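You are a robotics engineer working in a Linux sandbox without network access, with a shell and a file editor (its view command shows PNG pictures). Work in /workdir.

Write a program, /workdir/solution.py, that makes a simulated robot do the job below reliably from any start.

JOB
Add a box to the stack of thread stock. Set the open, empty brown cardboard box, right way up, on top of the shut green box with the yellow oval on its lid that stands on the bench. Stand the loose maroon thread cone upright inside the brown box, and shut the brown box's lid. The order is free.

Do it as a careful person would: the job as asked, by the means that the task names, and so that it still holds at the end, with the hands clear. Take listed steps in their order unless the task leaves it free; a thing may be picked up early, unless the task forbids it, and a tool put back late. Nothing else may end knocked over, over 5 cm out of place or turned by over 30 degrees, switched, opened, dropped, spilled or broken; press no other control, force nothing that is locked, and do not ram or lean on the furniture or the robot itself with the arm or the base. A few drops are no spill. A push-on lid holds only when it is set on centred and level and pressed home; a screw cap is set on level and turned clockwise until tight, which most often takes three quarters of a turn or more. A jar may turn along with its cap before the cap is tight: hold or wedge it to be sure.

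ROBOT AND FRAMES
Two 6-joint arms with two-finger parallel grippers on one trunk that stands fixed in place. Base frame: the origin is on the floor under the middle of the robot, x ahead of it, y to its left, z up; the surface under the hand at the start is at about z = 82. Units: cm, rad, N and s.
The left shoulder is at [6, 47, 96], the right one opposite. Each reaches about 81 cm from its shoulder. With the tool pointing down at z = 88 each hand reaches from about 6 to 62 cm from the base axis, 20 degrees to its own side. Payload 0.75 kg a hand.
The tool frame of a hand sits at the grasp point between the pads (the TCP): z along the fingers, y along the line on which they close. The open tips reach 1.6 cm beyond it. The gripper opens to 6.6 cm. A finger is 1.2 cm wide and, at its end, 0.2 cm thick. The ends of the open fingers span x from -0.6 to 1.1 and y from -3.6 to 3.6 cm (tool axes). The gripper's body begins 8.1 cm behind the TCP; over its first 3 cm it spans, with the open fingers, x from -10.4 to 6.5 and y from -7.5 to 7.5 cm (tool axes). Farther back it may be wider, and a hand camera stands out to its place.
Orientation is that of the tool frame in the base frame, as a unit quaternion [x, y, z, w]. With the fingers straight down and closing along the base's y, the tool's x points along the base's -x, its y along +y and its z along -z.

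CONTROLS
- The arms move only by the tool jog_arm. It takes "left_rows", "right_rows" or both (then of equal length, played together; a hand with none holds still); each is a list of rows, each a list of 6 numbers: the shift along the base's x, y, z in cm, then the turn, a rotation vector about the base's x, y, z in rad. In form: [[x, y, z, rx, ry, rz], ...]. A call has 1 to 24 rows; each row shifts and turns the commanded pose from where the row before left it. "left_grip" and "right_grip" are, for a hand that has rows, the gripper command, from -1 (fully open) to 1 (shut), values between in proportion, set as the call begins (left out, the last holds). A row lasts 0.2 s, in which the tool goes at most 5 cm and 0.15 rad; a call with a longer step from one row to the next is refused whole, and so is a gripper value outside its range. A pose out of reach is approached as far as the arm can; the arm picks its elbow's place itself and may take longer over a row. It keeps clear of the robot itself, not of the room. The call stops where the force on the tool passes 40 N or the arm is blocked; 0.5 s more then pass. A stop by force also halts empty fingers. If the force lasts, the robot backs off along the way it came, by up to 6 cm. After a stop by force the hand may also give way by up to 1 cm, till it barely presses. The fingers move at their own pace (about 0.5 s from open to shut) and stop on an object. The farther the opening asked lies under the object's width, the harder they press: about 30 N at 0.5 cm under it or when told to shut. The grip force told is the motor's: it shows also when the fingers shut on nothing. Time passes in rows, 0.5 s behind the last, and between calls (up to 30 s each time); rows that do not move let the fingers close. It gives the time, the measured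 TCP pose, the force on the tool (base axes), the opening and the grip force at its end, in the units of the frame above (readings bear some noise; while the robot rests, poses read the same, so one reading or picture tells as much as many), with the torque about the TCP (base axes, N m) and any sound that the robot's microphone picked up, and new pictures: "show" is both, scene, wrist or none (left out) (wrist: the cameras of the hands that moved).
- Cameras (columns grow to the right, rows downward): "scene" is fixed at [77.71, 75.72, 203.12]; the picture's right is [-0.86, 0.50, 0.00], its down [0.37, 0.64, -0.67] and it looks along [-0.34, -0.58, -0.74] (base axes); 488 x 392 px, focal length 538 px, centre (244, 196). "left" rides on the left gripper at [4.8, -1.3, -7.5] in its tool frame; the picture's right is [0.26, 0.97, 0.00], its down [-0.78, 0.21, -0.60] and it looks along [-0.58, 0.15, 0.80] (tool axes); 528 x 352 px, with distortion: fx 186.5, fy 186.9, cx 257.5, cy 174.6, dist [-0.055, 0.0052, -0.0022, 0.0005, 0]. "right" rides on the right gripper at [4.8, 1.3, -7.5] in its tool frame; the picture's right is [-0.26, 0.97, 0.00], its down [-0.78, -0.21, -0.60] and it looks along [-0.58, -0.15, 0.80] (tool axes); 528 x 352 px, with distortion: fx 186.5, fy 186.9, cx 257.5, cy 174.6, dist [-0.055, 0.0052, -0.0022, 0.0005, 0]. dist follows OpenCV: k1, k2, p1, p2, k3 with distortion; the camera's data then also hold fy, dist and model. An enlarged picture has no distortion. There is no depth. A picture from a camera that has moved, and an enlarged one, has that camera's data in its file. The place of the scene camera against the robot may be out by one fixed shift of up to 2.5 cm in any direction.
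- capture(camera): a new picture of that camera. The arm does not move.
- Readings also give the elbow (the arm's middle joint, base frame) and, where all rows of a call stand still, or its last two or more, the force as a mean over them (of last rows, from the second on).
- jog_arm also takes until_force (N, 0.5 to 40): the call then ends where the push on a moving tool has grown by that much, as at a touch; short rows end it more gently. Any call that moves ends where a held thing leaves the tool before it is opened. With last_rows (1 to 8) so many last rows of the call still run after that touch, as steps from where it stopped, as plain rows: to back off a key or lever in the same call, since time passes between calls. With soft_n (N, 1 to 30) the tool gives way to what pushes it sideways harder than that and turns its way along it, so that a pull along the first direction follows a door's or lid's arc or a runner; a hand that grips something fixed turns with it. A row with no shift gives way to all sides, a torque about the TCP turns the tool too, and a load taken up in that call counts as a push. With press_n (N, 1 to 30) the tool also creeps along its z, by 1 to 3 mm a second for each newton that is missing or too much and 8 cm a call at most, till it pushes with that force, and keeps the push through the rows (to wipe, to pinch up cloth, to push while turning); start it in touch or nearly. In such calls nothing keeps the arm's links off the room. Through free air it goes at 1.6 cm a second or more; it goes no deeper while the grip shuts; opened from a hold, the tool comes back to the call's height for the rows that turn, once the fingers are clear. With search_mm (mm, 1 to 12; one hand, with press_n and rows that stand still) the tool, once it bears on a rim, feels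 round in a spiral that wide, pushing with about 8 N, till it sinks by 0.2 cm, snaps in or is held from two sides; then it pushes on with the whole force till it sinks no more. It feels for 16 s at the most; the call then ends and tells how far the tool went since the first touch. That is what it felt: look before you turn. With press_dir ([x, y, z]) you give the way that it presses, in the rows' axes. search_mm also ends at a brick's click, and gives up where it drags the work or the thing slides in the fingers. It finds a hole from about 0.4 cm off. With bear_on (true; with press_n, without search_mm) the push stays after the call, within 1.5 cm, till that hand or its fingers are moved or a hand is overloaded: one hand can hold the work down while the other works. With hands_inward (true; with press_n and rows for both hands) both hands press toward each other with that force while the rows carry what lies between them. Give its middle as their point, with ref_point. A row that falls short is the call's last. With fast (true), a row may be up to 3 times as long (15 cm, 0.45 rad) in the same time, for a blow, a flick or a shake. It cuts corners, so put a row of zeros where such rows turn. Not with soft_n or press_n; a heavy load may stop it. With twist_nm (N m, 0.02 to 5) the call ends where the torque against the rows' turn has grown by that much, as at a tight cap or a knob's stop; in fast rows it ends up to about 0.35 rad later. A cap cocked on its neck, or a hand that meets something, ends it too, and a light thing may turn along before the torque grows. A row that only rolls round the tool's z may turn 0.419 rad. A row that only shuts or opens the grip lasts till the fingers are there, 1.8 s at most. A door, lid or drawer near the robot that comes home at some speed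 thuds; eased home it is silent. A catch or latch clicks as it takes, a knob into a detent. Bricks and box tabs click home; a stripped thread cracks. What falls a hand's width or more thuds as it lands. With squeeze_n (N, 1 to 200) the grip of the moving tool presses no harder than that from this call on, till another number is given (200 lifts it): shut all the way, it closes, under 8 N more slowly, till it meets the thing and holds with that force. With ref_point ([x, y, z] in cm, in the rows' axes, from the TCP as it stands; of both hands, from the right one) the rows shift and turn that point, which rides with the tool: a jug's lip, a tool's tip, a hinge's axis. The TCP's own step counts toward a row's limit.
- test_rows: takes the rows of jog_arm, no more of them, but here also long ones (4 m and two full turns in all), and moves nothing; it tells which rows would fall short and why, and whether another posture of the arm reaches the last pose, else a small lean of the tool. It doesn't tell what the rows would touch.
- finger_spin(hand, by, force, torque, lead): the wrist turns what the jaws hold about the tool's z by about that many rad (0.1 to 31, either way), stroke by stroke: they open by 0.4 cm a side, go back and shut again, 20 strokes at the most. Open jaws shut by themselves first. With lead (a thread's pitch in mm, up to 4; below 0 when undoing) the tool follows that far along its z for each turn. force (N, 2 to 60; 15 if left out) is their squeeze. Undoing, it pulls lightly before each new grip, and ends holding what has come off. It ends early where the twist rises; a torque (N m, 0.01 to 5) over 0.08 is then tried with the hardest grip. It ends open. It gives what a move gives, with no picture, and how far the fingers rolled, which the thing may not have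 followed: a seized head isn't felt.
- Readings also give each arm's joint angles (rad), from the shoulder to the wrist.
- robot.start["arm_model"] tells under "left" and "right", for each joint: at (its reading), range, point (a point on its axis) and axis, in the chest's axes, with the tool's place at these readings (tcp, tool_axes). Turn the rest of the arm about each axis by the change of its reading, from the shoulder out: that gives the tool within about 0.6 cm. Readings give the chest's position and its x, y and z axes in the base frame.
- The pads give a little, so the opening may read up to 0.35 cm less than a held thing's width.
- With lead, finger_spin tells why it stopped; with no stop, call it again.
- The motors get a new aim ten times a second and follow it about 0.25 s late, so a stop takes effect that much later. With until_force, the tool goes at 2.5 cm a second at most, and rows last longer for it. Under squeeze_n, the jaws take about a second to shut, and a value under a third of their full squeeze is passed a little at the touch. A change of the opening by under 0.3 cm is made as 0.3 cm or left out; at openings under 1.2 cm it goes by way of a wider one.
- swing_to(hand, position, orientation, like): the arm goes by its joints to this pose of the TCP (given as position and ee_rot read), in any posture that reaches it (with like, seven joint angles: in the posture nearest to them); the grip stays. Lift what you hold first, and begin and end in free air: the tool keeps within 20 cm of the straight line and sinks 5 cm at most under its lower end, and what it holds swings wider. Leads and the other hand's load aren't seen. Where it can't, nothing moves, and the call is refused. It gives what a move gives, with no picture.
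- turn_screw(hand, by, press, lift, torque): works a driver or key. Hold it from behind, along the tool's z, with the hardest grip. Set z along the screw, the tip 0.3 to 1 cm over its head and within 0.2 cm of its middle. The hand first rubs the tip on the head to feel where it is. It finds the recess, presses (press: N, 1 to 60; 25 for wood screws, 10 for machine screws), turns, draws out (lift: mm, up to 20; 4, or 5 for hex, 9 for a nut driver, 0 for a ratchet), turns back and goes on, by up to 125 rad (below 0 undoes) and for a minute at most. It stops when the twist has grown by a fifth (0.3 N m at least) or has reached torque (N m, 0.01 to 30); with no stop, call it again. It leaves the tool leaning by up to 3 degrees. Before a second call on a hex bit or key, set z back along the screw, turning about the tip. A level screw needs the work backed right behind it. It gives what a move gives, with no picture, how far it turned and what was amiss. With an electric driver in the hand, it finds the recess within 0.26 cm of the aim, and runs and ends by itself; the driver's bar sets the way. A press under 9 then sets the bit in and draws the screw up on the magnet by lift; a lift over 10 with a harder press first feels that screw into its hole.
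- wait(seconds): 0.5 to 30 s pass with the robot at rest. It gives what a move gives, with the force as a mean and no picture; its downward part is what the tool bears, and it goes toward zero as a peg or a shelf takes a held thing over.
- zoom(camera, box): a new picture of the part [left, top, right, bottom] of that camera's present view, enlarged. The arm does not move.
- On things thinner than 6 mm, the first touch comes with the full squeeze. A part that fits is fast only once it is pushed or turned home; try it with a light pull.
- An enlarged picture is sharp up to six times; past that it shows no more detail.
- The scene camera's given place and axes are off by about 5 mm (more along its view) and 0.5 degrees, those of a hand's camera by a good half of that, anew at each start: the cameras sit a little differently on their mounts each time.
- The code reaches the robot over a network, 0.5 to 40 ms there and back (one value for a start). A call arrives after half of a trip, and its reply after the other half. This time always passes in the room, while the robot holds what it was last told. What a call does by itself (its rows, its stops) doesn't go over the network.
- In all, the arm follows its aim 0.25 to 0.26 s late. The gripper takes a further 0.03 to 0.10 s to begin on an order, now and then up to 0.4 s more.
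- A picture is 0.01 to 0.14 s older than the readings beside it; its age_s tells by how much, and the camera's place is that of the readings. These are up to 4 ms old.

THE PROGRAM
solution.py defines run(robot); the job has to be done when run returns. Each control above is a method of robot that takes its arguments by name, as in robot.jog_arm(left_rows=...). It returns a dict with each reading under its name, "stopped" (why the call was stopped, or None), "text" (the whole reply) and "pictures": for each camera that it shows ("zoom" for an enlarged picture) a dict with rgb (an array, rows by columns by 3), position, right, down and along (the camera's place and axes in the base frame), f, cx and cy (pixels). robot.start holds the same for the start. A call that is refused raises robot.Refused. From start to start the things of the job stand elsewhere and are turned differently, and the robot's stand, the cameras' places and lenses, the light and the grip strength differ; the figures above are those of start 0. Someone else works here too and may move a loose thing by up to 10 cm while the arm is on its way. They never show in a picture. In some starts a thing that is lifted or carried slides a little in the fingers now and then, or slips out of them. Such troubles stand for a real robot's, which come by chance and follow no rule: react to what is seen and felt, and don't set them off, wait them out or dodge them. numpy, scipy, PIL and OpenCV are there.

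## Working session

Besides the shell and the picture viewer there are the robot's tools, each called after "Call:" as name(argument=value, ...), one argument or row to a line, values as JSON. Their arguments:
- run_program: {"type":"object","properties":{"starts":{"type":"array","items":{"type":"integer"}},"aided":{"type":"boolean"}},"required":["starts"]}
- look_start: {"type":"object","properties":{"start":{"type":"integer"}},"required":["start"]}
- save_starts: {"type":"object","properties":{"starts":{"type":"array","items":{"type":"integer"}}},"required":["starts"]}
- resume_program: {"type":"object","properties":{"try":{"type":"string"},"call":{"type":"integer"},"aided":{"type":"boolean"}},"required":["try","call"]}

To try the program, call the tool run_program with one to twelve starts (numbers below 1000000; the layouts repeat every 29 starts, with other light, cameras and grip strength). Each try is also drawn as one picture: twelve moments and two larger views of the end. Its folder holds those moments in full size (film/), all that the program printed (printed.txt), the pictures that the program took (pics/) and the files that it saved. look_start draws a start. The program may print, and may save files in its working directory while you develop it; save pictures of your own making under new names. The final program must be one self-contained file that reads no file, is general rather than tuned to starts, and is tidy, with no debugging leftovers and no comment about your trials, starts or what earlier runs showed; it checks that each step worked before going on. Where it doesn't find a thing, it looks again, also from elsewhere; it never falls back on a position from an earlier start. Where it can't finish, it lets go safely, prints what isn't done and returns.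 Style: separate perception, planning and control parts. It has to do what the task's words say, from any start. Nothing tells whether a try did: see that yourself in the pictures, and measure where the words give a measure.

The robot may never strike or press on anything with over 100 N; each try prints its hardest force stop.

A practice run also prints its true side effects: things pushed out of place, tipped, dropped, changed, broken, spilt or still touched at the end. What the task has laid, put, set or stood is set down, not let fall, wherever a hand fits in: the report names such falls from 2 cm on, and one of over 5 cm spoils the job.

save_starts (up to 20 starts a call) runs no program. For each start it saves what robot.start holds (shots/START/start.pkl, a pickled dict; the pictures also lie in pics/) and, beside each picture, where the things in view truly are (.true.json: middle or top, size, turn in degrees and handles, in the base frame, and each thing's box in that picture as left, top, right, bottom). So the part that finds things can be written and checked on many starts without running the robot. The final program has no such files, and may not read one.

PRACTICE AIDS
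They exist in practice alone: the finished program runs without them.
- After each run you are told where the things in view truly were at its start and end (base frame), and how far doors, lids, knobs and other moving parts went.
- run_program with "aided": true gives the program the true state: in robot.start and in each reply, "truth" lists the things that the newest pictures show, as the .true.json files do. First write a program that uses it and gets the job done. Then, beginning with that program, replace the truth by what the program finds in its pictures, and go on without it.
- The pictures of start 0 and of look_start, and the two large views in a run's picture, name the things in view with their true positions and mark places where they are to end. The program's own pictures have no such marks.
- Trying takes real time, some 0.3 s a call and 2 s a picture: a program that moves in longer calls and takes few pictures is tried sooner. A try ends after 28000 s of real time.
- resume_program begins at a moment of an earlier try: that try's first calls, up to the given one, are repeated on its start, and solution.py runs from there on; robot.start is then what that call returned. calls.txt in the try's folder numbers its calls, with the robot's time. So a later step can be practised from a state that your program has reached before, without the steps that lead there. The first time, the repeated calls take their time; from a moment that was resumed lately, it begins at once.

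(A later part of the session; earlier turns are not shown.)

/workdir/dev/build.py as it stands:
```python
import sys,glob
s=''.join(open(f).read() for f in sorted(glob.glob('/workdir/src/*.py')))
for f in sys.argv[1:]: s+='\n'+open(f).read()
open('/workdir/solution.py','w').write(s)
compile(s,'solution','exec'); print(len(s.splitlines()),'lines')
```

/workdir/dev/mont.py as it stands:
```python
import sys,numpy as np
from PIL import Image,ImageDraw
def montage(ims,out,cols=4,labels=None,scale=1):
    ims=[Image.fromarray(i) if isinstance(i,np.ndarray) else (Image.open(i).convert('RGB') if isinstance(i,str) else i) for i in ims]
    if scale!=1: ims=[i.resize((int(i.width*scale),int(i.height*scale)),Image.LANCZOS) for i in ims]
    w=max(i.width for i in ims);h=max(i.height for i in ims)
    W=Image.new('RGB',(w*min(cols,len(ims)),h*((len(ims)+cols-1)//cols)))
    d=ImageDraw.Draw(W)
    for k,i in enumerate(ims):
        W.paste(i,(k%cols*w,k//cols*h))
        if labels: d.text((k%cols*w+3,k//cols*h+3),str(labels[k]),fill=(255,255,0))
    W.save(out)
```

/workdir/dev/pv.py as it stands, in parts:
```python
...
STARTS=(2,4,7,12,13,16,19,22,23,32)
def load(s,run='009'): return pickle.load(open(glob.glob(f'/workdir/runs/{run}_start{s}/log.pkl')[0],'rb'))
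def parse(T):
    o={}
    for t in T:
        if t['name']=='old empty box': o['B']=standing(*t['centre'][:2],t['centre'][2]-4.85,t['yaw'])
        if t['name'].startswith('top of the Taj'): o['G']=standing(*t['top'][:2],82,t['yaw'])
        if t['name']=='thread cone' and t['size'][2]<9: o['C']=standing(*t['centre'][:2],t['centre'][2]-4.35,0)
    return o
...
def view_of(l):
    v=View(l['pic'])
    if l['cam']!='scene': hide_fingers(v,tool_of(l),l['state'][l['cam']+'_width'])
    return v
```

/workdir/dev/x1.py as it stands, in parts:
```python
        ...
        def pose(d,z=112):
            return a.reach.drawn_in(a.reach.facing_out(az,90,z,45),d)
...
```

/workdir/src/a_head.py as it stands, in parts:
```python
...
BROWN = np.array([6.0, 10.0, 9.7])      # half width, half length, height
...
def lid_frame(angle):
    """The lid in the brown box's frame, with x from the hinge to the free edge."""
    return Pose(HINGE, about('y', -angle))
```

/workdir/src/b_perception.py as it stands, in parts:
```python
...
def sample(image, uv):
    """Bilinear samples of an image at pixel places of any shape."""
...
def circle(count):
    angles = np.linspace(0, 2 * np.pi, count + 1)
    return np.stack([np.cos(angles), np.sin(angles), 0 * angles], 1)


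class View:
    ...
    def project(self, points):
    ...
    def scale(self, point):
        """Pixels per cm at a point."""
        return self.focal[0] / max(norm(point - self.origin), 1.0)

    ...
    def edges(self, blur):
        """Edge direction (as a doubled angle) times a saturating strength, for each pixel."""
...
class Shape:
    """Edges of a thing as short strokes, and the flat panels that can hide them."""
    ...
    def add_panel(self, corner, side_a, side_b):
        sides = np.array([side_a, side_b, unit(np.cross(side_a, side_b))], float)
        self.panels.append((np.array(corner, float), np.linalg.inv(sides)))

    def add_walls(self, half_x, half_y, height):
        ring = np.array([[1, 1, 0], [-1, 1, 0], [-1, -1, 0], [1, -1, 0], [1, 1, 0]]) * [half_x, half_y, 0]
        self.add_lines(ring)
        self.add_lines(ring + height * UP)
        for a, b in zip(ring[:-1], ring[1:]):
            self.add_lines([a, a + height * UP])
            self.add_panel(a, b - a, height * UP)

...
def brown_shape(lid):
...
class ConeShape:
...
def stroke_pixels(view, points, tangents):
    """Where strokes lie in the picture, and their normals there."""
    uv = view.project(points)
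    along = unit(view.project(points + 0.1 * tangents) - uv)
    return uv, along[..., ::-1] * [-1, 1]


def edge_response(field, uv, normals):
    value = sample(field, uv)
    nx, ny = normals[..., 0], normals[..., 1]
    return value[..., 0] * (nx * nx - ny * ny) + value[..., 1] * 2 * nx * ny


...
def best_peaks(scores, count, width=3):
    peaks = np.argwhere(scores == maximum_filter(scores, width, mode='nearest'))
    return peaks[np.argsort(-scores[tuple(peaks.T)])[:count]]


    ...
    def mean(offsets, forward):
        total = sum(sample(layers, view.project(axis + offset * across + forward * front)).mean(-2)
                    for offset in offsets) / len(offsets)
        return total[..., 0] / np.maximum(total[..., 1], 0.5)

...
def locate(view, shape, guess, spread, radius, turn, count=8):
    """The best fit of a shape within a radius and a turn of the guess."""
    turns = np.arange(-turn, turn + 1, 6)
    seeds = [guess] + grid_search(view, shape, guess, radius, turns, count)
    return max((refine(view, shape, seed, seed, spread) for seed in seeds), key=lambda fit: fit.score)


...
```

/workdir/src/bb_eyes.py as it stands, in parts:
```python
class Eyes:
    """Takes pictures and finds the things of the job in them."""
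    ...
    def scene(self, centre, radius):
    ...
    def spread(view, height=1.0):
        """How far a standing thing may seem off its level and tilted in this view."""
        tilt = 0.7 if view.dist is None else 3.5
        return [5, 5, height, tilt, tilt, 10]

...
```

```bash
cd /workdir; ls runs/011_start2 runs/011_start2/film; cat runs/011_start2/trace.txt | tail -32; tail -45 runs/011_start2/jogs.txt | cut -c1-150
```

```text
runs/011_start2:
calls.txt
film
film.png
fit01.jpg
fit02.jpg
fit03.jpg
fit04.jpg
fit05.jpg
fit06.jpg
fit07.jpg
fit08.jpg
fit09.jpg
fit10.jpg
fit11.jpg
fit12.jpg
fit13.jpg
fit14.jpg
fit15.jpg
fit16.jpg
fit17.jpg
fit18.jpg
fit19.jpg
fit20.jpg
fit21.jpg
fit22.jpg
fit23.jpg
fit24.jpg
fit25.jpg
fit26.jpg
fit27.jpg
fit28.jpg
fit29.jpg
fit30.jpg
fit31.jpg
fit32.jpg
fit33.jpg
fit34.jpg
jogs.txt
pics
printed.txt
rec.pkl
solution.py
trace.txt

runs/011_start2/film:
00_0s.png
01_19s.png
02_35s.png
03_46s.png
04_62s.png
05_81s.png
06_98s.png
07_121s.png
08_144s.png
09_161s.png
10_190s.png
11_217s.png
 82  92   fit20 B wrist 0.48/79 [ 53.6 -24.   86.5] y163 t10.1 d [ 1.2 -1.3 -1.7] B* [ 50.8 -22.9  86.8] y159.0 t0
 88  97   grip right -0.27 -> 4.18 0.1
 89  97   fit21 B wrist 0.58/80 [ 52.  -23.2  86.9] y158 t3.6 d [ 0.3 -0.1 -0.2] B* [ 50.8 -22.9  86.8] y159.0 t0
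 97 105   grip right 1.00 -> 0.18 33.3
 97 105 put_box
105 119   fit22 B scene 0.60/172 [ 45.6   6.1 101. ] y-92 t9.0 d [-2.3  0.2 -1.5] B* [ 46.4   4.9 100.9] y-90.0 t6
105 119   fit23 G scene 0.72/186 [49.5  5.7 93.7] y-90 t0.2 d [ 0.   0.  -0.1] G* [50.   5.  87.7] y-90.0 t0
111 125   set_down True at 1.3 stretch 50.6 lean 62 F[9.4 9.1 1.7]
113 127   grip right -0.27 -> 4.18 0.0
121 138   fit24 B scene 0.51/180 [47.4  5.5 98. ] y-88 t0.7 d [ 0.2  0.2 -0.6] B* [47.9  4.5 98.6] y-87.0 t0
122 138   fit25 G scene 0.75/175 [49.5  5.7 93.6] y-90 t0.1 d [-0.  -0.  -0.2] G* [50.   5.  87.7] y-90.0 t0
122 138   refresh lid 112 off [ 0.2 -2.  11.8] yaw 2
122 138 put_cone
123 138   fit26 C wrist 0.62/61 [45.  36.3 99.4] y-15 t1.8 d [0.  0.1 0.4] C* [44.1 36.2 99.7] y123.0 t3
123 138   check_cone grip point [-0.1 -0.2  6.7] lean 23
128 148   fit27 B wrist 0.50/122 [48.9  4.8 98.7] y-88 t3.8 d [ 1.5 -0.3  0. ] B* [47.9  4.5 98.6] y-87.0 t0
131 151   fit28 C wrist 0.50/63 [ 48.    1.  109.6] y-57 t19.1 d [ 0.  -0.1 -0.4] C* [ 47.3   1.4 109.8] y80.0 t17
131 151   check_cone grip point [-0.2 -0.2  7.2] lean 24
132 151   fit29 B wrist 0.51/67 [49.   3.8 97.8] y-85 t3.1 d [ 0.2  0.2 -0.6] B* [47.9  4.5 98.6] y-87.0 t0
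146 164   set_down True at 0.5 stretch 57.0 lean 30 F[ 15.8 -16.4  16.4]
148 166   grip left -0.33 -> 4.39 0.1
155 172   fit30 C wrist 0.63/58 [47.6  0.1 98.7] y-0 t5.3 d [-0.3 -0.6  0.5] C* [47.2  0.8 98.5] y85.0 t0
159 177   fit31 B scene 0.53/194 [47.1  4.  97.5] y-87 t0.6 d [-1.8  0.9 -0.2] B* [47.8  3.5 98.6] y-86.0 t0
160 177   fit32 G scene 0.76/178 [49.5  5.7 93.6] y-90 t0.2 d [ 0.  -0.  -0.2] G* [50.   5.  87.7] y-90.0 t0
160 177   refresh lid 112 off [ 1.7 -2.4 11.8] yaw 3
160 177 shut_lid
161 180   grip left 1.00 -> 0.0 21.2
189 208   set_down False at -2.3 stretch 50.7 lean 60 F[ 1.7 -1.   5.7]
195 217   fit33 B scene 0.49/126 [ 53.2  13.7 101.6] y-91 t0.5 d [6.1 9.8 2.9] B* [ 48.5 -14.7  88. ] y96.0 t90
196 217   fit34 G scene 0.49/93 [49.8  3.6 94.2] y-92 t0.6 d [ 0.2 -2.   0.4] G* [50.   5.  93.8] y-90.0 t
196 217   refresh lid 0 off [-10.2   3.2  11.8] yaw 2
196 217 END cpu 22
147 left 1 [ 47.3   0.8 101. ] [-15.3  16.5  -5.4] 3.49 [0.846, 0.73, 0.0, 0.675, -0.016, 1.328, -0.129] 
148 left 1 [ 47.4   0.9 100.9] [-18.6  21.1  -8.4] 4.39 [0.846, 0.738, 0.0, 0.661, -0.019, 1.342, -0.129] 
149 left 2 [ 47.5   0.8 100.8] [ 14.  -16.5   6.6] 4.39 [0.846, 0.737, 0.0, 0.67, -0.019, 1.326, -0.129] 
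150 left 2 [ 47.5   0.8 101.3] [ 20.6 -22.2   6.2] 4.39 [0.845, 0.717, 0.0, 0.693, -0.019, 1.302, -0.129] 
151 left 2 [ 47.4   0.9 103.2] [ 2.5 -4.  -6.1] 4.39 [0.845, 0.674, 0.0, 0.719, -0.019, 1.279, -0.129] 
152 left 2 [ 47.3   0.9 104.8] [ 2.5 -1.7 -7. ] 4.39 [0.845, 0.653, 0.0, 0.712, -0.019, 1.276, -0.129] 
153 left 2 [ 47.4   0.8 106.2] [ 1.5 -2.4 -6.9] 4.39 [0.846, 0.639, 0.0, 0.698, -0.019, 1.271, -0.129] 
154 left 2 [ 47.3   0.8 107.6] [ 7.1 -8.4 -1.4] 4.39 [0.845, 0.621, 0.0, 0.696, -0.014, 1.264, -0.14] 
156 left 3 [ 47.4   0.8 109.6] [ 3.5 -3.7 -4.3] 4.39 [0.845, 0.595, 0.0, 0.689, -0.014, 1.246, -0.134] 
157 left 3 [ 47.5   0.8 112.5] [ 15.6 -18.1   8.5] 4.39 [0.845, 0.553, 0.0, 0.696, -0.016, 1.196, -0.134] 
158 left 10 [ 32.1  -1.5 113.8] [  8.6 -18.6   7.6] 4.39 [1.154, 0.253, 0.0, 1.131, -0.239, 1.098, 0.204] 
161 left 1 [ 31.9  -1.4 113.8] [  5.4 -16.3   6.8] 0.0 [1.157, 0.25, 0.0, 1.134, -0.244, 1.105, 0.208] 
162 left 8 [ 25.   17.7 116.1] [ 5.4 -9.2  6.3] 0.0 [0.862, -0.49, 0.0, 1.913, 0.29, 0.949, -0.466] 
163 left 1 [ 25.   17.9 114. ] [ 3.6 -6.5  7. ] 0.0 [0.852, -0.496, 0.0, 1.976, 0.309, 0.915, -0.483] 
164 left 8 [ 44.6  21.5 112.3] [-13.6   1.6  -5.3] 0.0 [0.246, 0.094, 0.0, 1.513, 0.918, 1.3, -1.424] 
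165 left 1 [ 45.1  21.1 112. ] [-13.6   5.5  -5. ] 0.0 [0.255, 0.117, 0.0, 1.492, 0.916, 1.295, -1.422] 
166 left 2 [ 45.2  19.7 111.5] [-12.6   4.8  -4.4] 0.0 [0.288, 0.134, 0.0, 1.485, 0.915, 1.264, -1.41] 
167 left 2 [ 45.3  18.1 111. ] [-13.    6.2  -4.6] 0.0 [0.328, 0.159, 0.0, 1.466, 0.895, 1.236, -1.382] 
168 left 2 [ 45.5  17.  111.9] [-11.4   5.4  -3.1] 0.0 [0.353, 0.171, 0.0, 1.421, 0.885, 1.229, -1.335] 
169 left 2 [ 45.4  15.6 112.7] [-13.6   7.4  -5.5] 0.0 [0.386, 0.18, 0.0, 1.384, 0.873, 1.215, -1.292] 
170 left 2 [ 45.5  14.3 113.5] [-15.    7.5  -7.9] 0.0 [0.412, 0.208, 0.0, 1.316, 0.846, 1.223, -1.241] 
171 left 2 [ 45.6  12.9 113.7] [-14.9   7.9  -5.6] 0.0 [0.438, 0.232, 0.0, 1.278, 0.846, 1.218, -1.22] 
172 left 2 [ 45.6  11.4 114. ] [-14.5   8.3  -6.9] 0.0 [0.473, 0.262, 0.0, 1.22, 0.819, 1.215, -1.161] 
173 left 2 [ 45.8   9.9 113.8] [-14.9   9.1  -6.2] 0.0 [0.501, 0.291, 0.0, 1.187, 0.81, 1.192, -1.145] 
174 left 2 [ 45.9   8.5 113.3] [-14.7   9.7  -7.1] 0.0 [0.527, 0.314, 0.0, 1.169, 0.806, 1.162, -1.126] 
175 left 2 [ 46.   7. 113.] [-15.7  10.   -8.3] 0.0 [0.553, 0.351, 0.0, 1.121, 0.789, 1.155, -1.105] 
176 left 2 [ 45.9   5.7 112.2] [-14.8  11.3  -7.1] 0.0 [0.579, 0.379, 0.0, 1.107, 0.784, 1.136, -1.089] 
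177 left 2 [ 46.    4.7 111.2] [-15.2  12.4  -6.3] 0.0 [0.595, 0.405, 0.0, 1.1, 0.782, 1.114, -1.089] 
178 left 2 [ 46.2   3.6 110.4] [-2.6  2.3  2.6] 0.0 [0.611, 0.426, 0.0, 1.1, 0.792, 1.075, -1.107] 
179 left 2 [ 46.2   2.8 109.1] [-0.1  0.7  4.3] 0.0 [0.627, 0.443, 0.0, 1.11, 0.791, 1.045, -1.114] 
180 left 2 [ 46.2   2.2 107.5] [ 1.7 -0.6  5.7] 0.0 [0.635, 0.463, 0.0, 1.131, 0.801, 1.018, -1.133] 
181 left 2 [ 46.2   2.  106.5] [ 3.9 -1.   6.5] 0.0 [0.641, 0.463, 0.0, 1.161, 0.81, 0.988, -1.147] 
182 left 1 [ 46.1   1.9 106.2] [ 2.4 -1.3  6.1] 0.0 [0.641, 0.466, 0.0, 1.171, 0.822, 0.979, -1.173] 
183 left 1 [ 46.1   2.  105.6] [ 1.9 -0.8  6.3] 0.0 [0.641, 0.466, 0.0, 1.19, 0.833, 0.967, -1.192] 
184 left 1 [ 46.1   2.  105.1] [ 2.5 -0.2  6.4] 0.0 [0.641, 0.468, 0.0, 1.204, 0.841, 0.958, -1.208] 
185 left 1 [ 46.1   2.  104.6] [ 1.8 -1.3  6.4] 0.0 [0.641, 0.471, 0.0, 1.215, 0.848, 0.948, -1.22] 
186 left 1 [ 46.1   2.  104.1] [ 2.1 -1.3  5.6] 0.0 [0.639, 0.471, 0.0, 1.232, 0.859, 0.935, -1.236] 
187 left 1 [ 46.1   2.  103.7] [ 1.4 -0.7  5.6] 0.0 [0.639, 0.475, 0.0, 1.241, 0.866, 0.929, -1.248] 
188 left 1 [ 46.    2.  103.1] [ 0.8 -1.6  5.9] 0.0 [0.639, 0.475, 0.0, 1.258, 0.876, 0.916, -1.265] 
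189 left 1 [ 46.1   2.  102.6] [ 1.7 -1.   5.7] 0.0 [0.639, 0.482, 0.0, 1.265, 0.883, 0.908, -1.278] 
190 left 4 [ 46.    2.  103.5] [-8.   4.8 -5.9] 0.0 [0.641, 0.482, 0.0, 1.227, 0.852, 0.948, -1.215] 
191 left 4 [ 46.4   1.9 106.8] [-6.7  2.6 -6.8] 0.0 [0.637, 0.483, 0.0, 1.114, 0.803, 1.025, -1.126] 
192 left 1 [ 46.6   2.  108.1] [-0.5  0.3 -7.4] 0.0 [0.637, 0.485, 0.0, 1.068, 0.77, 1.049, -1.079] 
193 left 21 [ 30.4  46.9 113.9] [11.4 -1.8  6.5] 0.0 [0.079, -0.368, 0.0, 1.684, -0.093, 1.796, 0.077] 
194 left 1 [ 29.9  47.1 112.1] [11.  -0.3  7.5] 0.0 [0.096, -0.372, 0.0, 1.749, -0.122, 1.778, 0.073] 
```

View /workdir/runs/011_start2/film/10_190s.png

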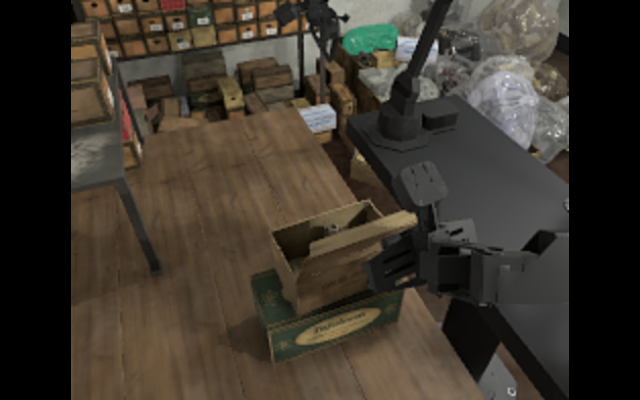

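```bash
cd /workdir; sed -n 160,175p runs/011_start2/calls.txt | cut -c1-200
```

```text
160 177.5 s zoom
161 180.4 s jog_arm
162 182.9 s jog_arm
163 183.6 s jog_arm
164 185.8 s jog_arm
165 186.5 s jog_arm
166 187.4 s jog_arm
167 188.4 s jog_arm
168 189.4 s jog_arm
169 190.3 s jog_arm
170 191.3 s jog_arm
171 192.2 s jog_arm
172 193.2 s jog_arm
173 194.1 s jog_arm
174 195.0 s jog_arm
175 196.0 s jog_arm
```

```bash
cd /workdir; cat > dev/x2.py <<'EOF'
def run(robot):
    np.set_printoptions(precision=1,suppress=True,linewidth=200)
    P=[(45.2,19.7,111.5),(45.3,18.1,111),(45.5,17,111.9),(45.4,15.6,112.7),(45.5,14.3,113.5),(45.6,12.9,113.7),(45.6,11.4,114),(45.8,9.9,113.8),(45.9,8.5,113.3)]
    r=robot.start
    for i,p in enumerate(P):
        d=np.array(p)-r['left_position']
        r=robot.jog_arm(left_rows=[[*(d/2),0,0,0]]*2)
        z=robot.zoom(camera='scene',box=[170,130,370,290])
        cv2.imwrite('s%02d.png'%i,np.asarray(z['pictures']['zoom']['rgb'])[...,::-1])
        print(i,r['left_position'],[t for t in z['truth'] if 'old empty' in t['name']])
EOF
python dev/build.py dev/x2.py; python - <<'EOF'
import pickle,numpy as np
R=pickle.load(open('/workdir/runs/011_start2/rec.pkl','rb'))
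import sys; sys.path.insert(0,'/workdir/dev')
s=pickle.load(open('/workdir/shots/2/start.pkl','rb'))['pictures']['scene']
p=np.array([47,8,105.])-s['position']
print([s['cx']+s['f']*p@s['right']/(p@s['along']), s['cy']+s['f']*p@s['down']/(p@s['along'])])
EOF
```

```text
1369 lines
[np.float64(264.5225650207869), np.float64(246.33126053598102)]
```

```bash
cd /workdir; sed -i 's/box=\[170,130,370,290\]/box=[184,182,344,310]/' dev/x2.py; python dev/build.py dev/x2.py
```

```text
1369 lines
```

Call:
resume_program(
  try="011_start2",
  call=165,
  aided=true,
)

```text
start 2: the program ran to its end; ended at 195 s after 18 calls; force stops 0; side effects: heap box lid is still touched; picture: runs/012_start2/film.png
truly, at the start (base frame, cm): old empty box middle [61.5, -27.1, 86.8], turned 127.0 degrees; top of the Tajuleem box of red thread top [50.0, 5.0, 93.8], turned -90.0 degrees; thread cone middle [41.3, 20.1, 86.4], turned 101.0 degrees; lid middle [66.4, -33.7, 98.0], turned to 110.0 degrees (shut 0.0, open 130.0); thread cone middle [40.0, 7.6, 87.7], turned -90.0 degrees; lid middle [50.0, 4.4, 93.6], turned to -0.0 degrees (shut 0.0, open 130.0); Tajuleem box of red thread middle [50.0, 5.0, 87.7], turned -90.0 degrees
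truly, at the end (base frame, cm): old empty box middle [47.8, 1.8, 99.8], turned -86.0 degrees; top of the Tajuleem box of red thread top [50.0, 5.0, 93.8], turned -90.0 degrees; thread cone middle [47.2, -0.7, 98.8], turned 85.0 degrees; heap box top [47.8, 3.2, 95.5], turned -86.0 degrees; lid middle [47.1, 6.9, 112.8], turned to 114.6 degrees (shut 0.0, open 130.0); lid middle [50.0, 4.4, 93.6], turned to -0.0 degrees (shut 0.0, open 130.0); Tajuleem box of red thread middle [50.0, 5.0, 87.7], turned -90.0 degrees; thread cone middle [69.0, 27.0, 87.4], turned 20.0 degrees; thread cone middle [77.0, 20.0, 87.4], turned -80.0 degrees; sample drawer middle [49.7, 6.0, 70.2], slid to 0.0 (shut 0.0, open 32.0)
truly, parts that move: lid turns from 0 (shut) to 130 (open) degrees: 110 at the start, 110 to 110 on the way, 110 at the end; lid turns from 0 (shut) to 130 (open) degrees: -0 at the start, -0 to -0 on the way, -0 at the end; lid turns from 0 (shut) to 130 (open) degrees: 110 at the start, 110 to 110 on the way, 110 at the end; sample drawer slides from 0 (shut) to 320 (open) mm: 0 at the start, 0 to 0 on the way, 0 at the end; supplies drawer slides from 0 (shut) to 320 (open) mm: 0 at the start, 0 to 0 on the way, 0 at the end; stationery drawer slides from 0 (shut) to 320 (open) mm: 0 at the start, 0 to 0 on the way, 0 at the end; lid turns from 0 (shut) to 130 (open) degrees: 110.8 at the start, 110.8 to 110.8 on the way, 110.8 at the end; lid turns from 0 (shut) to 130 (open) degrees: 110.8 at the start, 110.8 to 110.8 on the way, 110.8 at the end
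0 [45.26, 19.8, 111.52] [{'name': 'old empty box', 'centre': [47.8, 3.5, 98.6], 'size': [12.0, 20.0, 9.7], 'yaw': -86.0, 'tilt': 0, 'foot_top_z': [93.8, 103.5]}]
1 [45.29, 18.18, 110.83] [{'name': 'old empty box', 'centre': [47.8, 3.5, 98.6], 'size': [12.0, 20.0, 9.7], 'yaw': -86.0, 'tilt': 0, 'foot_top_z': [93.8, 103.5]}]
2 [45.75, 17.04, 111.86] [{'name': 'old empty box', 'centre': [47.8, 3.5, 98.6], 'size': [12.0, 20.0, 9.7], 'yaw': -86.0, 'tilt': 0, 'foot_top_z': [93.8, 103.5]}]
3 [45.29, 15.52, 112.74] [{'name': 'old empty box', 'centre': [47.8, 3.5, 98.6], 'size': [12.0, 20.0, 9.7], 'yaw': -86.0, 'tilt': 0, 'foot_top_z': [93.8, 103.5]}]
4 [45.41, 14.3, 113.42] [{'name': 'old empty box', 'centre': [47.8, 3.3, 98.8], 'size': [12.0, 20.0, 9.7], 'yaw': -86.0, 'tilt': 2, 'foot_top_z': [93.7, 104.0]}]
5 [45.72, 12.99, 113.81] [{'name': 'old empty box', 'centre': [47.8, 3.0, 99.1], 'size': [12.0, 20.0, 9.7], 'yaw': -86.0, 'tilt': 6, 'foot_top_z': [93.6, 104.6]}]
6 [45.62, 11.36, 114.04] [{'name': 'old empty box', 'centre': [47.8, 2.6, 99.4], 'size': [12.0, 20.0, 9.7], 'yaw': -86.0, 'tilt': 10, 'foot_top_z': [93.5, 105.3]}]
7 [45.8, 9.88, 113.74] [{'name': 'old empty box', 'centre': [47.8, 2.2, 99.6], 'size': [12.0, 20.0, 9.7], 'yaw': -86.0, 'tilt': 14, 'foot_top_z': [93.3, 105.9]}]
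8 [45.85, 8.58, 113.2] [{'name': 'old empty box', 'centre': [47.8, 1.8, 99.8], 'size': [12.0, 20.0, 9.7], 'yaw': -86.0, 'tilt': 17, 'foot_top_z': [93.2, 106.4]}]
```

```bash
cd /workdir; cat dev/fits.py dev/pv.py; python dev/fits.py 011_start2 22 24 31 18 19 20
```

```text
import sys,glob;sys.path.insert(0,'/workdir/dev')
from mont import *
d=sorted(glob.glob('/workdir/runs/*'+sys.argv[1]))[-1]
fs=sorted(glob.glob(d+'/fit*.jpg'))
if len(sys.argv)>2: fs=[d+'/fit%02d.jpg'%int(n) for n in sys.argv[2:]]
montage(fs,'/workdir/pics/z.png',cols=6 if len(fs)>12 else (4 if len(fs)>6 else 3),scale=.6 if len(fs)>12 else .85)
import sys,pickle,time,json,glob
sys.path.insert(0,'/workdir/dev')
from mont import montage
for f in sorted(glob.glob('/workdir/src/*.py')): exec(compile(open(f).read(),f,'exec'))
np.set_printoptions(precision=2,suppress=True,linewidth=200)
STARTS=(2,4,7,12,13,16,19,22,23,32)
def load(s,run='009'): return pickle.load(open(glob.glob(f'/workdir/runs/{run}_start{s}/log.pkl')[0],'rb'))
def parse(T):
    o={}
    for t in T:
        if t['name']=='old empty box': o['B']=standing(*t['centre'][:2],t['centre'][2]-4.85,t['yaw'])
        if t['name'].startswith('top of the Taj'): o['G']=standing(*t['top'][:2],82,t['yaw'])
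        if t['name']=='thread cone' and t['size'][2]<9: o['C']=standing(*t['centre'][:2],t['centre'][2]-4.35,0)
    return o
def draw(view,shape,pose,im=None,col=(0,255,255)):
    if im is None:
        im=np.clip(view.rgb*1.3,0,255).astype(np.uint8); im[view.free==0]=im[view.free==0]//2+np.array([0,0,60],np.uint8)
    P,T=shape.strokes(pose.inverse()(view.origin))
    for a,b in zip(view.project(pose(P-.25*T)),view.project(pose(P+.25*T))):
        if np.abs(a).max()<3000: cv2.line(im,tuple((a*16).astype(int)),tuple((b*16).astype(int)),col,1,cv2.LINE_AA,4)
    return im
def tool_of(l):
    h=l['cam']; st=l['state']; return Pose(st[h+'_position'],Rotation.from_quat(st[h+'_ee_rot']).as_matrix())
def view_of(l):
    v=View(l['pic'])
    if l['cam']!='scene': hide_fingers(v,tool_of(l),l['state'][l['cam']+'_width'])
    return v
```

View /workdir/pics/z.png

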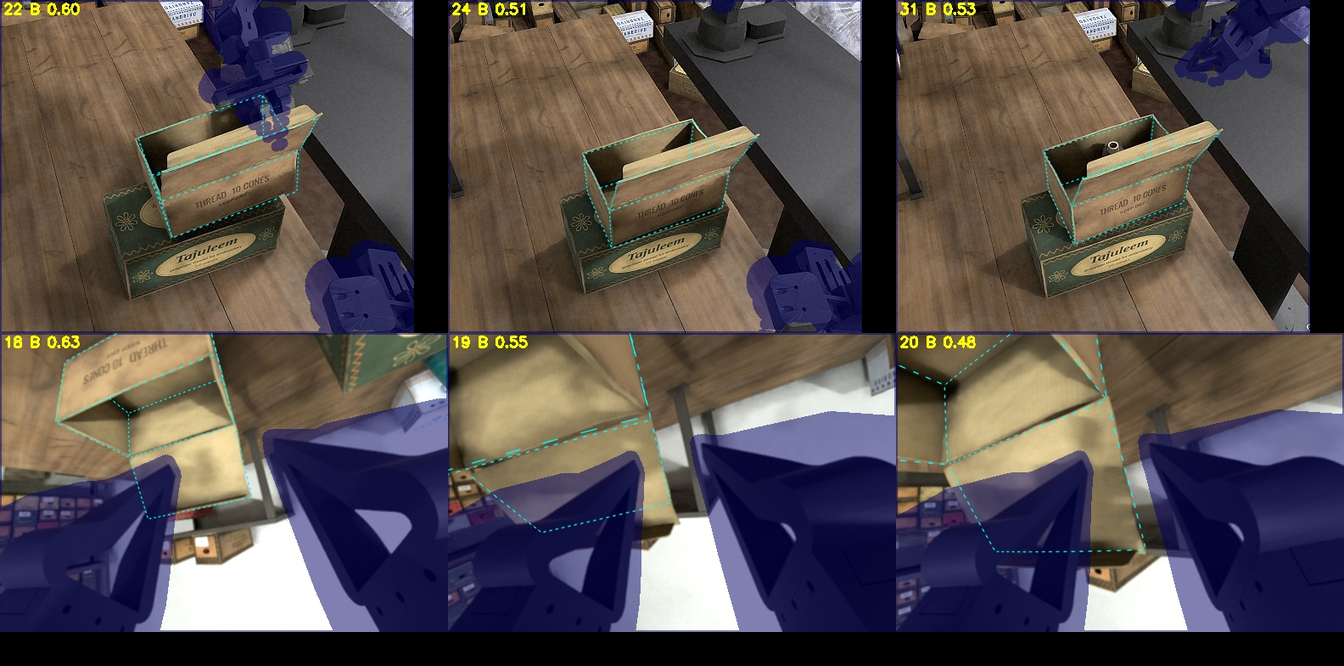

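```bash
cd /workdir; python - <<'EOF'
import json,glob
T=json.load(open(glob.glob('shots/2/pics/*scene.true.json')[0]))
T=T if isinstance(T,list) else T.get('things',T)
for t in T:
    if 'lid' in t['name'] or 'old' in t['name']: print(t)
EOF
cat > dev/t6.py <<'EOF'
from pv import *
ims=[]
for s in (4,12,16,22):
    L=load(s)
    best=[]
    for l in L:
        if l['cam']!='right': continue
        o=parse(l['truth'])
        if 'B' not in o: continue
        v=view_of(l); f=locate(v,brown_shape(110),o['B'],[5,5,1,3.5,3.5,10],4,12)
        tip=(f.pose@lid_frame(110))([[12,-10,0],[12,10,0]])
        uv=v.project(tip); fr=sample(v.free,uv)
        for k in (0,1):
            if fr[k]>0.9: best.append((v.scale(tip[k]),v,f,k,uv[k]))
    best.sort(key=lambda b:-b[0])
    for sc,v,f,k,uv in best[:2]:
        K=6; x0,y0=int(uv[0]-32),int(uv[1]-28)
        im=cv2.warpAffine(np.clip(v.rgb*1.3,0,255).astype(np.uint8),np.float32([[K,0,-K*x0],[0,K,-K*y0]]),(64*K,56*K),flags=cv2.INTER_CUBIC)
        F=f.pose@lid_frame(110)
        for pts,col in (([[8,-10,0],[12,-10,0],[12,10,0],[8,10,0]],(0,255,255)),([[11.5,-9.4,0],[11.5,-9.4,-2],[11.5,9.4,-2],[11.5,9.4,0]],(255,0,255))):
            P=np.vstack([np.linspace(a,b,40) for a,b in zip(pts[:-1],pts[1:])])
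            for q in (v.project(F(P))-[x0,y0])*K: cv2.circle(im,(int(q[0]),int(q[1])),1,col,-1)
        n='/workdir/pics/t6_%d.png'%len(ims); cv2.imwrite(n,im[...,::-1]); ims.append(n)
montage(ims,'/workdir/pics/z.png',cols=4,scale=.8)
EOF
cd dev && python t6.py
```

```text
{'name': 'old empty box', 'centre': [61.5, -27.1, 86.8], 'size': [12.0, 20.0, 9.7], 'yaw': 127.0, 'tilt': 0, 'foot_top_z': [82.0, 91.7], 'box': [106, 161, 204, 256]}
{'name': 'lid', 'centre': [66.4, -33.7, 98.0], 'handles': [[67.5, -35.2, 102.9]], 'moves': 'turns', 'axis': [0.8, 0.6, 0.0], 'pivot': [65.1, -31.9, 91.8], 'now': 110.0, 'shut_open': [0.0, 130.0], 'box': [81, 117, 164, 207]}
{'name': 'lid', 'centre': [50.0, 4.4, 93.6], 'handles': [[50.0, -1.1, 93.6]], 'moves': 'turns', 'axis': [-1.0, 0.0, 0.0], 'pivot': [50.0, 11.2, 93.6], 'now': -0.0, 'shut_open': [0.0, 130.0], 'box': [175, 234, 329, 326]}
```

View /workdir/pics/z.png

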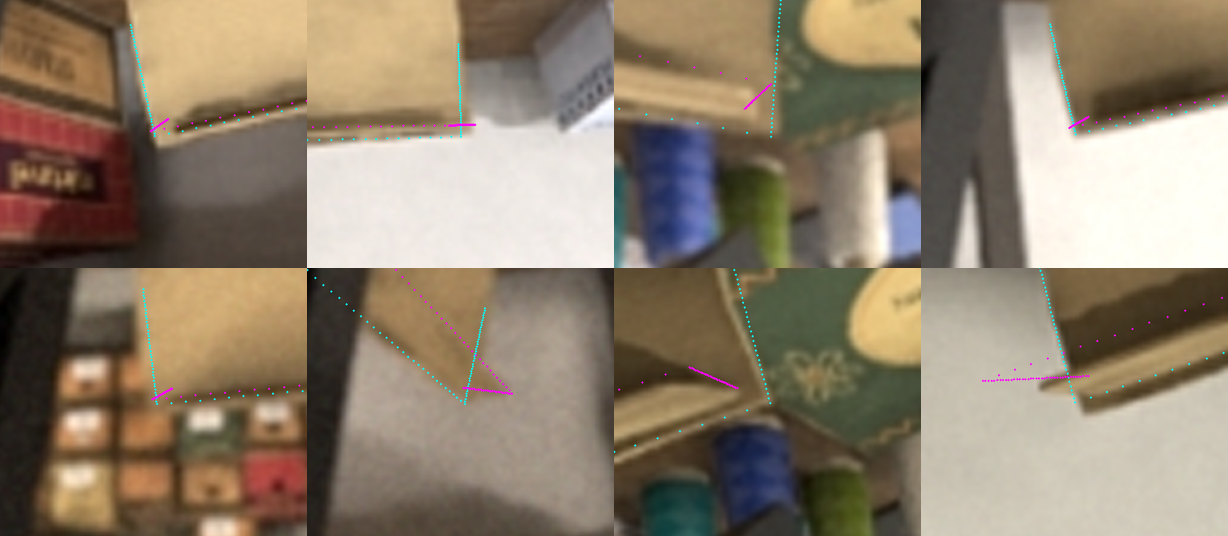

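```bash
cd /workdir; cat > dev/t7.py <<'EOF'
from pv import *
body=Shape(); body.add_walls(*(BROWN+[-.05,-.05,.1]))
c=lid_frame(110)([[0,-10,0],[12,-10,0],[0,10,0]]); body.add_panel(c[0],c[1]-c[0],c[2]-c[0])
rs=np.arange(9.5,13.6,.1); ds=np.arange(-3,1.5,.1)
acc=np.zeros((len(rs),len(ds))); n=0
for s in STARTS:
    for l in load(s):
        o=parse(l['truth'])
        if 'B' not in o: continue
        v=view_of(l)
        if l['cam']=='scene' and v.scale(o['B'].p)<6: continue
        f=locate(v,body,o['B'],Eyes.spread(v,2),3,6,3)
        if f.score<.55 or f.seen<90: continue
        F=f.pose@lid_frame(110)
        g=np.stack(np.meshgrid(rs,np.linspace(-8,8,9),ds,indexing='ij'),-1)
        uv,nr=stroke_pixels(v,F(g),F.R[:,1])
        if sample(v.free,uv).mean()<.6: continue
        acc+=edge_response(v.edges(0),uv,nr).mean(1); n+=1
acc/=n; print(n)
for i,j in best_peaks(acc,6): print(round(rs[i],1),round(ds[j],1),round(acc[i,j],2))
cv2.imwrite('/workdir/pics/z.png',cv2.resize((np.clip(acc/acc.max(),0,1)*255).astype(np.uint8),None,fx=6,fy=6,interpolation=0))
EOF
cd dev && python t7.py
```

```text
31
12.0 0.4 0.67
11.7 -1.8 0.59
11.6 -0.8 0.52
10.7 0.3 0.42
10.4 0.9 0.41
10.5 0.7 0.41
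```

```bash
cd /workdir; awk '$1>=129 && $1<=147' runs/011_start2/jogs.txt | cut -c1-140; cat dev/t5.py; cd dev; python t5.py 2>&1 | cut -c1-200
```

```text
129 left 11 [ 47.1   1.6 112.1] [-18.3  17.3 -13.3] 3.49 [0.81, 0.506, 0.0, 0.791, 0.082, 1.161, -0.209] 
130 left 1 [ 47.1   1.8 112.2] [-18.5  18.6 -12.7] 3.49 [0.808, 0.508, 0.0, 0.78, 0.079, 1.175, -0.211] 
133 left 2 [ 47.5   1.1 112.1] [-18.1  20.9 -13.5] 3.49 [0.84, 0.545, 0.0, 0.721, -0.012, 1.19, -0.14] 
134 left 1 [ 47.4   0.9 112. ] [-13.4  17.9  -9.9] 3.49 [0.843, 0.552, 0.0, 0.712, -0.012, 1.196, -0.138] 
135 left 2 [ 47.4   0.9 110.9] [-14.7  16.7  -9.9] 3.49 [0.843, 0.571, 0.0, 0.703, -0.012, 1.22, -0.136] 
136 left 2 [ 47.3   1.  110.1] [-15.4  17.6  -8.3] 3.49 [0.843, 0.586, 0.0, 0.693, -0.012, 1.244, -0.136] 
137 left 2 [ 47.4   1.  108.4] [-3.7  4.8 -0.5] 3.49 [0.843, 0.602, 0.0, 0.707, -0.012, 1.25, -0.136] 
138 left 2 [ 47.3   0.9 107.2] [-9.2  9.9 -4.9] 3.49 [0.845, 0.616, 0.0, 0.714, -0.012, 1.255, -0.134] 
139 left 2 [ 47.3   0.9 106.4] [ 1.8 -1.4  5.7] 3.49 [0.846, 0.627, 0.0, 0.721, -0.019, 1.258, -0.124] 
140 left 2 [ 47.3   0.9 105. ] [ 1.8 -2.3  4.3] 3.49 [0.846, 0.644, 0.0, 0.726, -0.019, 1.262, -0.131] 
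141 left 2 [ 47.2   1.  103.8] [ 0.1 -0.1  2.5] 3.49 [0.846, 0.661, 0.0, 0.724, -0.017, 1.279, -0.131] 
142 left 2 [ 47.3   1.  102.6] [-4.   5.1  0.4] 3.49 [0.846, 0.686, 0.0, 0.714, -0.021, 1.295, -0.131] 
143 left 2 [ 47.2   0.9 101.5] [-18.4  20.3  -9.4] 3.49 [0.846, 0.737, 0.0, 0.642, -0.016, 1.363, -0.131] 
144 left 1 [ 47.3   0.9 101.5] [ 2.7 -3.9  5.6] 3.49 [0.846, 0.737, 0.0, 0.646, -0.016, 1.354, -0.131] 
145 left 1 [ 47.4   0.7 101. ] [ 16.4 -18.6  14.7] 3.49 [0.846, 0.735, 0.0, 0.668, -0.016, 1.326, -0.131] 
146 left 1 [ 47.5   0.7 101. ] [ 15.8 -16.4  16.4] 3.49 [0.845, 0.724, 0.0, 0.689, -0.016, 1.306, -0.131] 
147 left 1 [ 47.3   0.8 101. ] [-15.3  16.5  -5.4] 3.49 [0.846, 0.73, 0.0, 0.675, -0.016, 1.328, -0.129] 
from pv import *
from feas3 import truth
for s in range(29):
    st=pickle.load(open(f'/workdir/shots/{s}/start.pkl','rb'))
    B,y,G,c=truth(s); Rr,Rl=Reach('right',st),Reach('left',st)
    box=standing(*B,y); green=standing(G[0],G[1],82,-90); out=f'{s} G{G[:2]} y{y:.0f} '
    t0=time.time()
    for k in range(3):
        T=plan_transfer(Rr,box,110,green); g=T.grasp
        out+='| %s t%d a%d %.1f/%.1f ->%s %d '%(g.p[:2],np.degrees(np.arccos(-g.R[2,2])),heading(-g.R[:,0]),Rr.stretch((box@g).raised(4)),Rr.stretch((T.goal@g).raised(4)),(T.goal.p-green.p)[:2],T.goal.yaw%360)
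        box=T.goal
        if box.p[2]>90: break
    print(out,'%.1fs'%(time.time()-t0))
for G in[(40,0),(40,5),(45,0),(45,5),(45,10),(45,15),(50,0),(50,5),(50,10),(52,-2)]:
    box=stack_pose(standing(*G,82,-90)); t0=time.time()
    hold,cone=plan_insertion(Rl,box,110,[cone_hold(l) for l in range(10,46,5)]); tool=cone@hold.inverse()
    P=entry_poses(Rl,tool,11.5); t1=time.time()
    S=plan_lid_sweep(Rl,box,110)
    print(G,'lean %.0f'%np.degrees(np.arccos(-tool.R[2,2])),box.inverse()(cone.p),'az %.0f'%cone.yaw,'reach %.1f'%Rl.stretch(tool),'clear',np.array([Rl.clearance([p],np.vstack([hand_balls('left',4.6),cone_balls(hold)]),brown_blocks(box,110)) for p in P]),'toplean %.0f'%np.degrees(np.arccos(-P[0].R[2,2])),'%.1fs'%(t1-t0),'| lid',box.inverse()(S[-1].p),'%.0f %.0f %.1f'%(heading(S[0].R[:,2]),np.degrees(np.arccos(-S[0].R[2,2])),max(Rl.stretch(p) for p in S)))
0 G[45.  5.] y114 | [5.8 0. ] t4 a-89 51.5/46.4 ->[  0. -24.] 260 | [-1.3 -9.8] t45 a180 34.4/53.3 ->[-2.3  0. ] 270  0.9s
1 G[50. 10.] y142 | [5.8 0. ] t20 a-89 52.2/46.9 ->[  0. -29.] 180 | [-2.  -9.8] t60 a180 48.2/56.2 ->[-2.3  0. ] 270  0.9s
2 G[50.  5.] y127 | [5.8 0. ] t24 a-89 52.0/42.8 ->[  0. -29.] 160 | [-1.3 -9.8] t50 a180 51.6/54.7 ->[-2.3  0. ] 270  1.0s
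3 G[45. 15.] y230 | [-1.3 -9.8] t34 a180 53.5/43.3 ->[  0. -24.] 280 | [-2.  -9.8] t60 a180 39.3/57.5 ->[-2.3  0. ] 270  1.7s
4 G[45.  5.] y173 | [-1.3 -9.8] t45 a180 49.6/53.3 ->[-2.3  0. ] 270  0.1s
5 G[45. 10.] y134 | [5.8 0. ] t15 a-89 51.5/44.2 ->[  0. -29.] 160 | [-2.  -9.8] t60 a180 51.5/53.6 ->[-2.3  0. ] 270  0.9s
6 G[45.  5.] y155 | [-0.6  9.8] t29 a180 51.6/35.4 ->[  0. -29.] 160 | [-1.3 -9.8] t45 a180 49.1/53.3 ->[-2.3  0. ] 270  1.0s
7 G[50.  0.] y233 | [-1.3 -9.8] t40 a180 46.0/54.1 ->[-2.3  0. ] 270  0.1s
8 G[45.  0.] y125 | [5.8 0. ] t0 a-89 51.9/45.7 ->[  0. -24.] 160 | [-0.6 -9.8] t29 a180 51.2/53.8 ->[-2.3  0. ] 270  0.9s
9 G[45.  5.] y151 | [5.8 0. ] t0 a-89 50.9/47.7 ->[  0. -24.] 260 | [-1.3 -9.8] t45 a180 34.4/53.4 ->[-2.3  0. ] 270  0.9s
10 G[40.  0.] y130 | [-2.   9.8] t60 a180 39.4/55.9 ->[-2.3  0. ] 270  0.1s
11 G[45. 10.] y139 | [5.8 0. ] t4 a-89 50.7/47.1 ->[  0. -29.] 160 | [-2.  -9.8] t60 a180 51.5/53.5 ->[-2.3  0. ] 270  0.9s
12 G[40.  5.] y217 | [-1.3 -9.8] t34 a180 41.2/54.1 ->[-2.3  0. ] 270  0.1s
13 G[45. 10.] y138 | [5.8 0. ] t0 a-89 52.1/48.6 ->[  0. -29.] 160 | [-2.  -9.8] t60 a180 51.5/53.5 ->[-2.3  0. ] 270  1.0s
14 G[45.  5.] y203 | [-1.3 -9.8] t40 a180 46.3/54.8 ->[-2.3  0. ] 270  0.1s
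15 G[50.  5.] y244 | [-1.3 -9.8] t50 a180 39.1/54.7 ->[-2.3  0. ] 270  0.1s
16 G[40.  0.] y104 | [-2.   9.8] t60 a180 42.7/55.9 ->[-2.3  0. ] 270  0.1s
17 G[45.  5.] y188 | [-1.3 -9.8] t45 a180 56.6/53.3 ->[-2.3  0. ] 270  0.1s
18 G[40.  5.] y221 | [-1.3 -9.8] t34 a180 46.9/54.1 ->[-2.3  0. ] 270  0.1s
19 G[40.  0.] y169 | [-0.6 -9.8] t29 a180 52.9/51.4 ->[-2.3  0. ] 270  0.1s
20 G[40.  0.] y174 | [-1.3 -9.8] t34 a180 53.2/50.4 ->[-2.3  0. ] 270  0.1s
21 G[50.  5.] y125 | [5.8 0. ] t4 a-89 51.1/48.1 ->[  0. -29.] 160 | [-1.3 -9.8] t50 a180 51.6/54.7 ->[-2.3  0. ] 270  0.9s
22 G[40.  0.] y255 | [-0.6 -9.8] t29 a180 40.6/51.4 ->[-2.3  0. ] 270  0.1s
23 G[50.  0.] y127 | [5.8 0. ] t9 a-89 51.3/44.7 ->[  0. -29.] 160 | [-1.3 -9.8] t40 a180 49.9/54.1 ->[-2.3  0. ] 270  0.9s
24 G[50. 10.] y253 | [-2.  -9.8] t60 a180 45.6/56.2 ->[-2.3  0. ] 270  0.1s
25 G[40.  5.] y161 | [-1.3 -9.8] t34 a180 52.6/54.1 ->[-2.3  0. ] 270  0.1s
26 G[50.  0.] y231 | [-1.3 -9.8] t34 a180 45.4/55.5 ->[-2.3  0. ] 270  0.1s
27 G[45.  5.] y188 | [-1.3 -9.8] t45 a180 52.6/53.3 ->[-2.3  0. ] 270  0.1s
28 G[45.  5.] y151 | [5.8 0. ] t4 a-89 51.9/48.9 ->[  0. -24.] 260 | [-1.3 -9.8] t45 a180 34.4/53.4 ->[-2.3  0. ] 270  0.9s
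(40, 0) lean 25 [ 2.  -1.5  0.4] az -60 reach 54.4 clear [2.09 0.97 0.85 1.1  1.1  0.61] toplean 35 0.6s | lid [ 2.1 -1.  13.2] -90 45 53.6
(40, 5) lean 10 [ 1.  -3.   0.4] az -60 reach 54.3 clear [2.89 1.83 1.86 2.1  2.1  1.33] toplean 21 0.7s | lid [ 2.1 -1.  13.2] -90 45 50.7
(45, 0) lean 45 [ 0.  -6.   0.4] az -0 reach 53.5 clear [2.93 1.5  1.1  1.1  0.43 0.21] toplean 48 0.6s | lid [ 1.97 -3.   13.05] -90 52 53.3
(45, 5) lean 10 [ 1.  -3.   0.4] az -60 reach 57.0 clear [2.26 1.42 1.35 1.34 1.87 1.33] toplean 28 0.7s | lid [ 2.1 -1.  13.2] -90 45 53.9
(45, 10) lean 10 [ 1.  -3.   0.4] az -60 reach 53.6 clear [3.03 2.   2.03 2.1  2.1  1.33] toplean 19 0.7s | lid [ 2.1 -1.  13.2] -90 45 51.6
(45, 15) lean 10 [ 1.  -1.5  0.4] az -60 reach 51.4 clear [3.32 2.34 2.1  2.1  2.1  1.35] toplean 13 0.7s | lid [ 2.1 -1.  13.2] -90 45 49.8
(50, 0) lean 45 [ 0.  -6.   0.4] az -0 reach 55.2 clear [2.61 1.56 1.27 1.15 0.43 0.21] toplean 52 0.4s | lid [ 1.89 -1.36 12.87] -75 60 52.9
(50, 5) lean 40 [ 0.  -6.   0.4] az -0 reach 52.1 clear [2.83 1.4  1.1  1.1  0.72 0.24] toplean 41 0.6s | lid [ 2.01 -1.33 13.05] -75 52 52.6
(50, 10) lean 10 [ 1.  -3.   0.4] az -60 reach 56.7 clear [2.41 1.52 1.43 1.52 1.9  1.33] toplean 28 0.7s | lid [ 2.1 -3.  13.2] -90 45 53.7
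(52, -2) lean 45 [ 1.  -6.   0.4] az -10 reach 56.6 clear [ 1.02  0.36  0.31  0.78  0.36 -0.03] toplean 56 0.4s | lid [ 1.89 -5.36 12.87] -75 60 52.8
```

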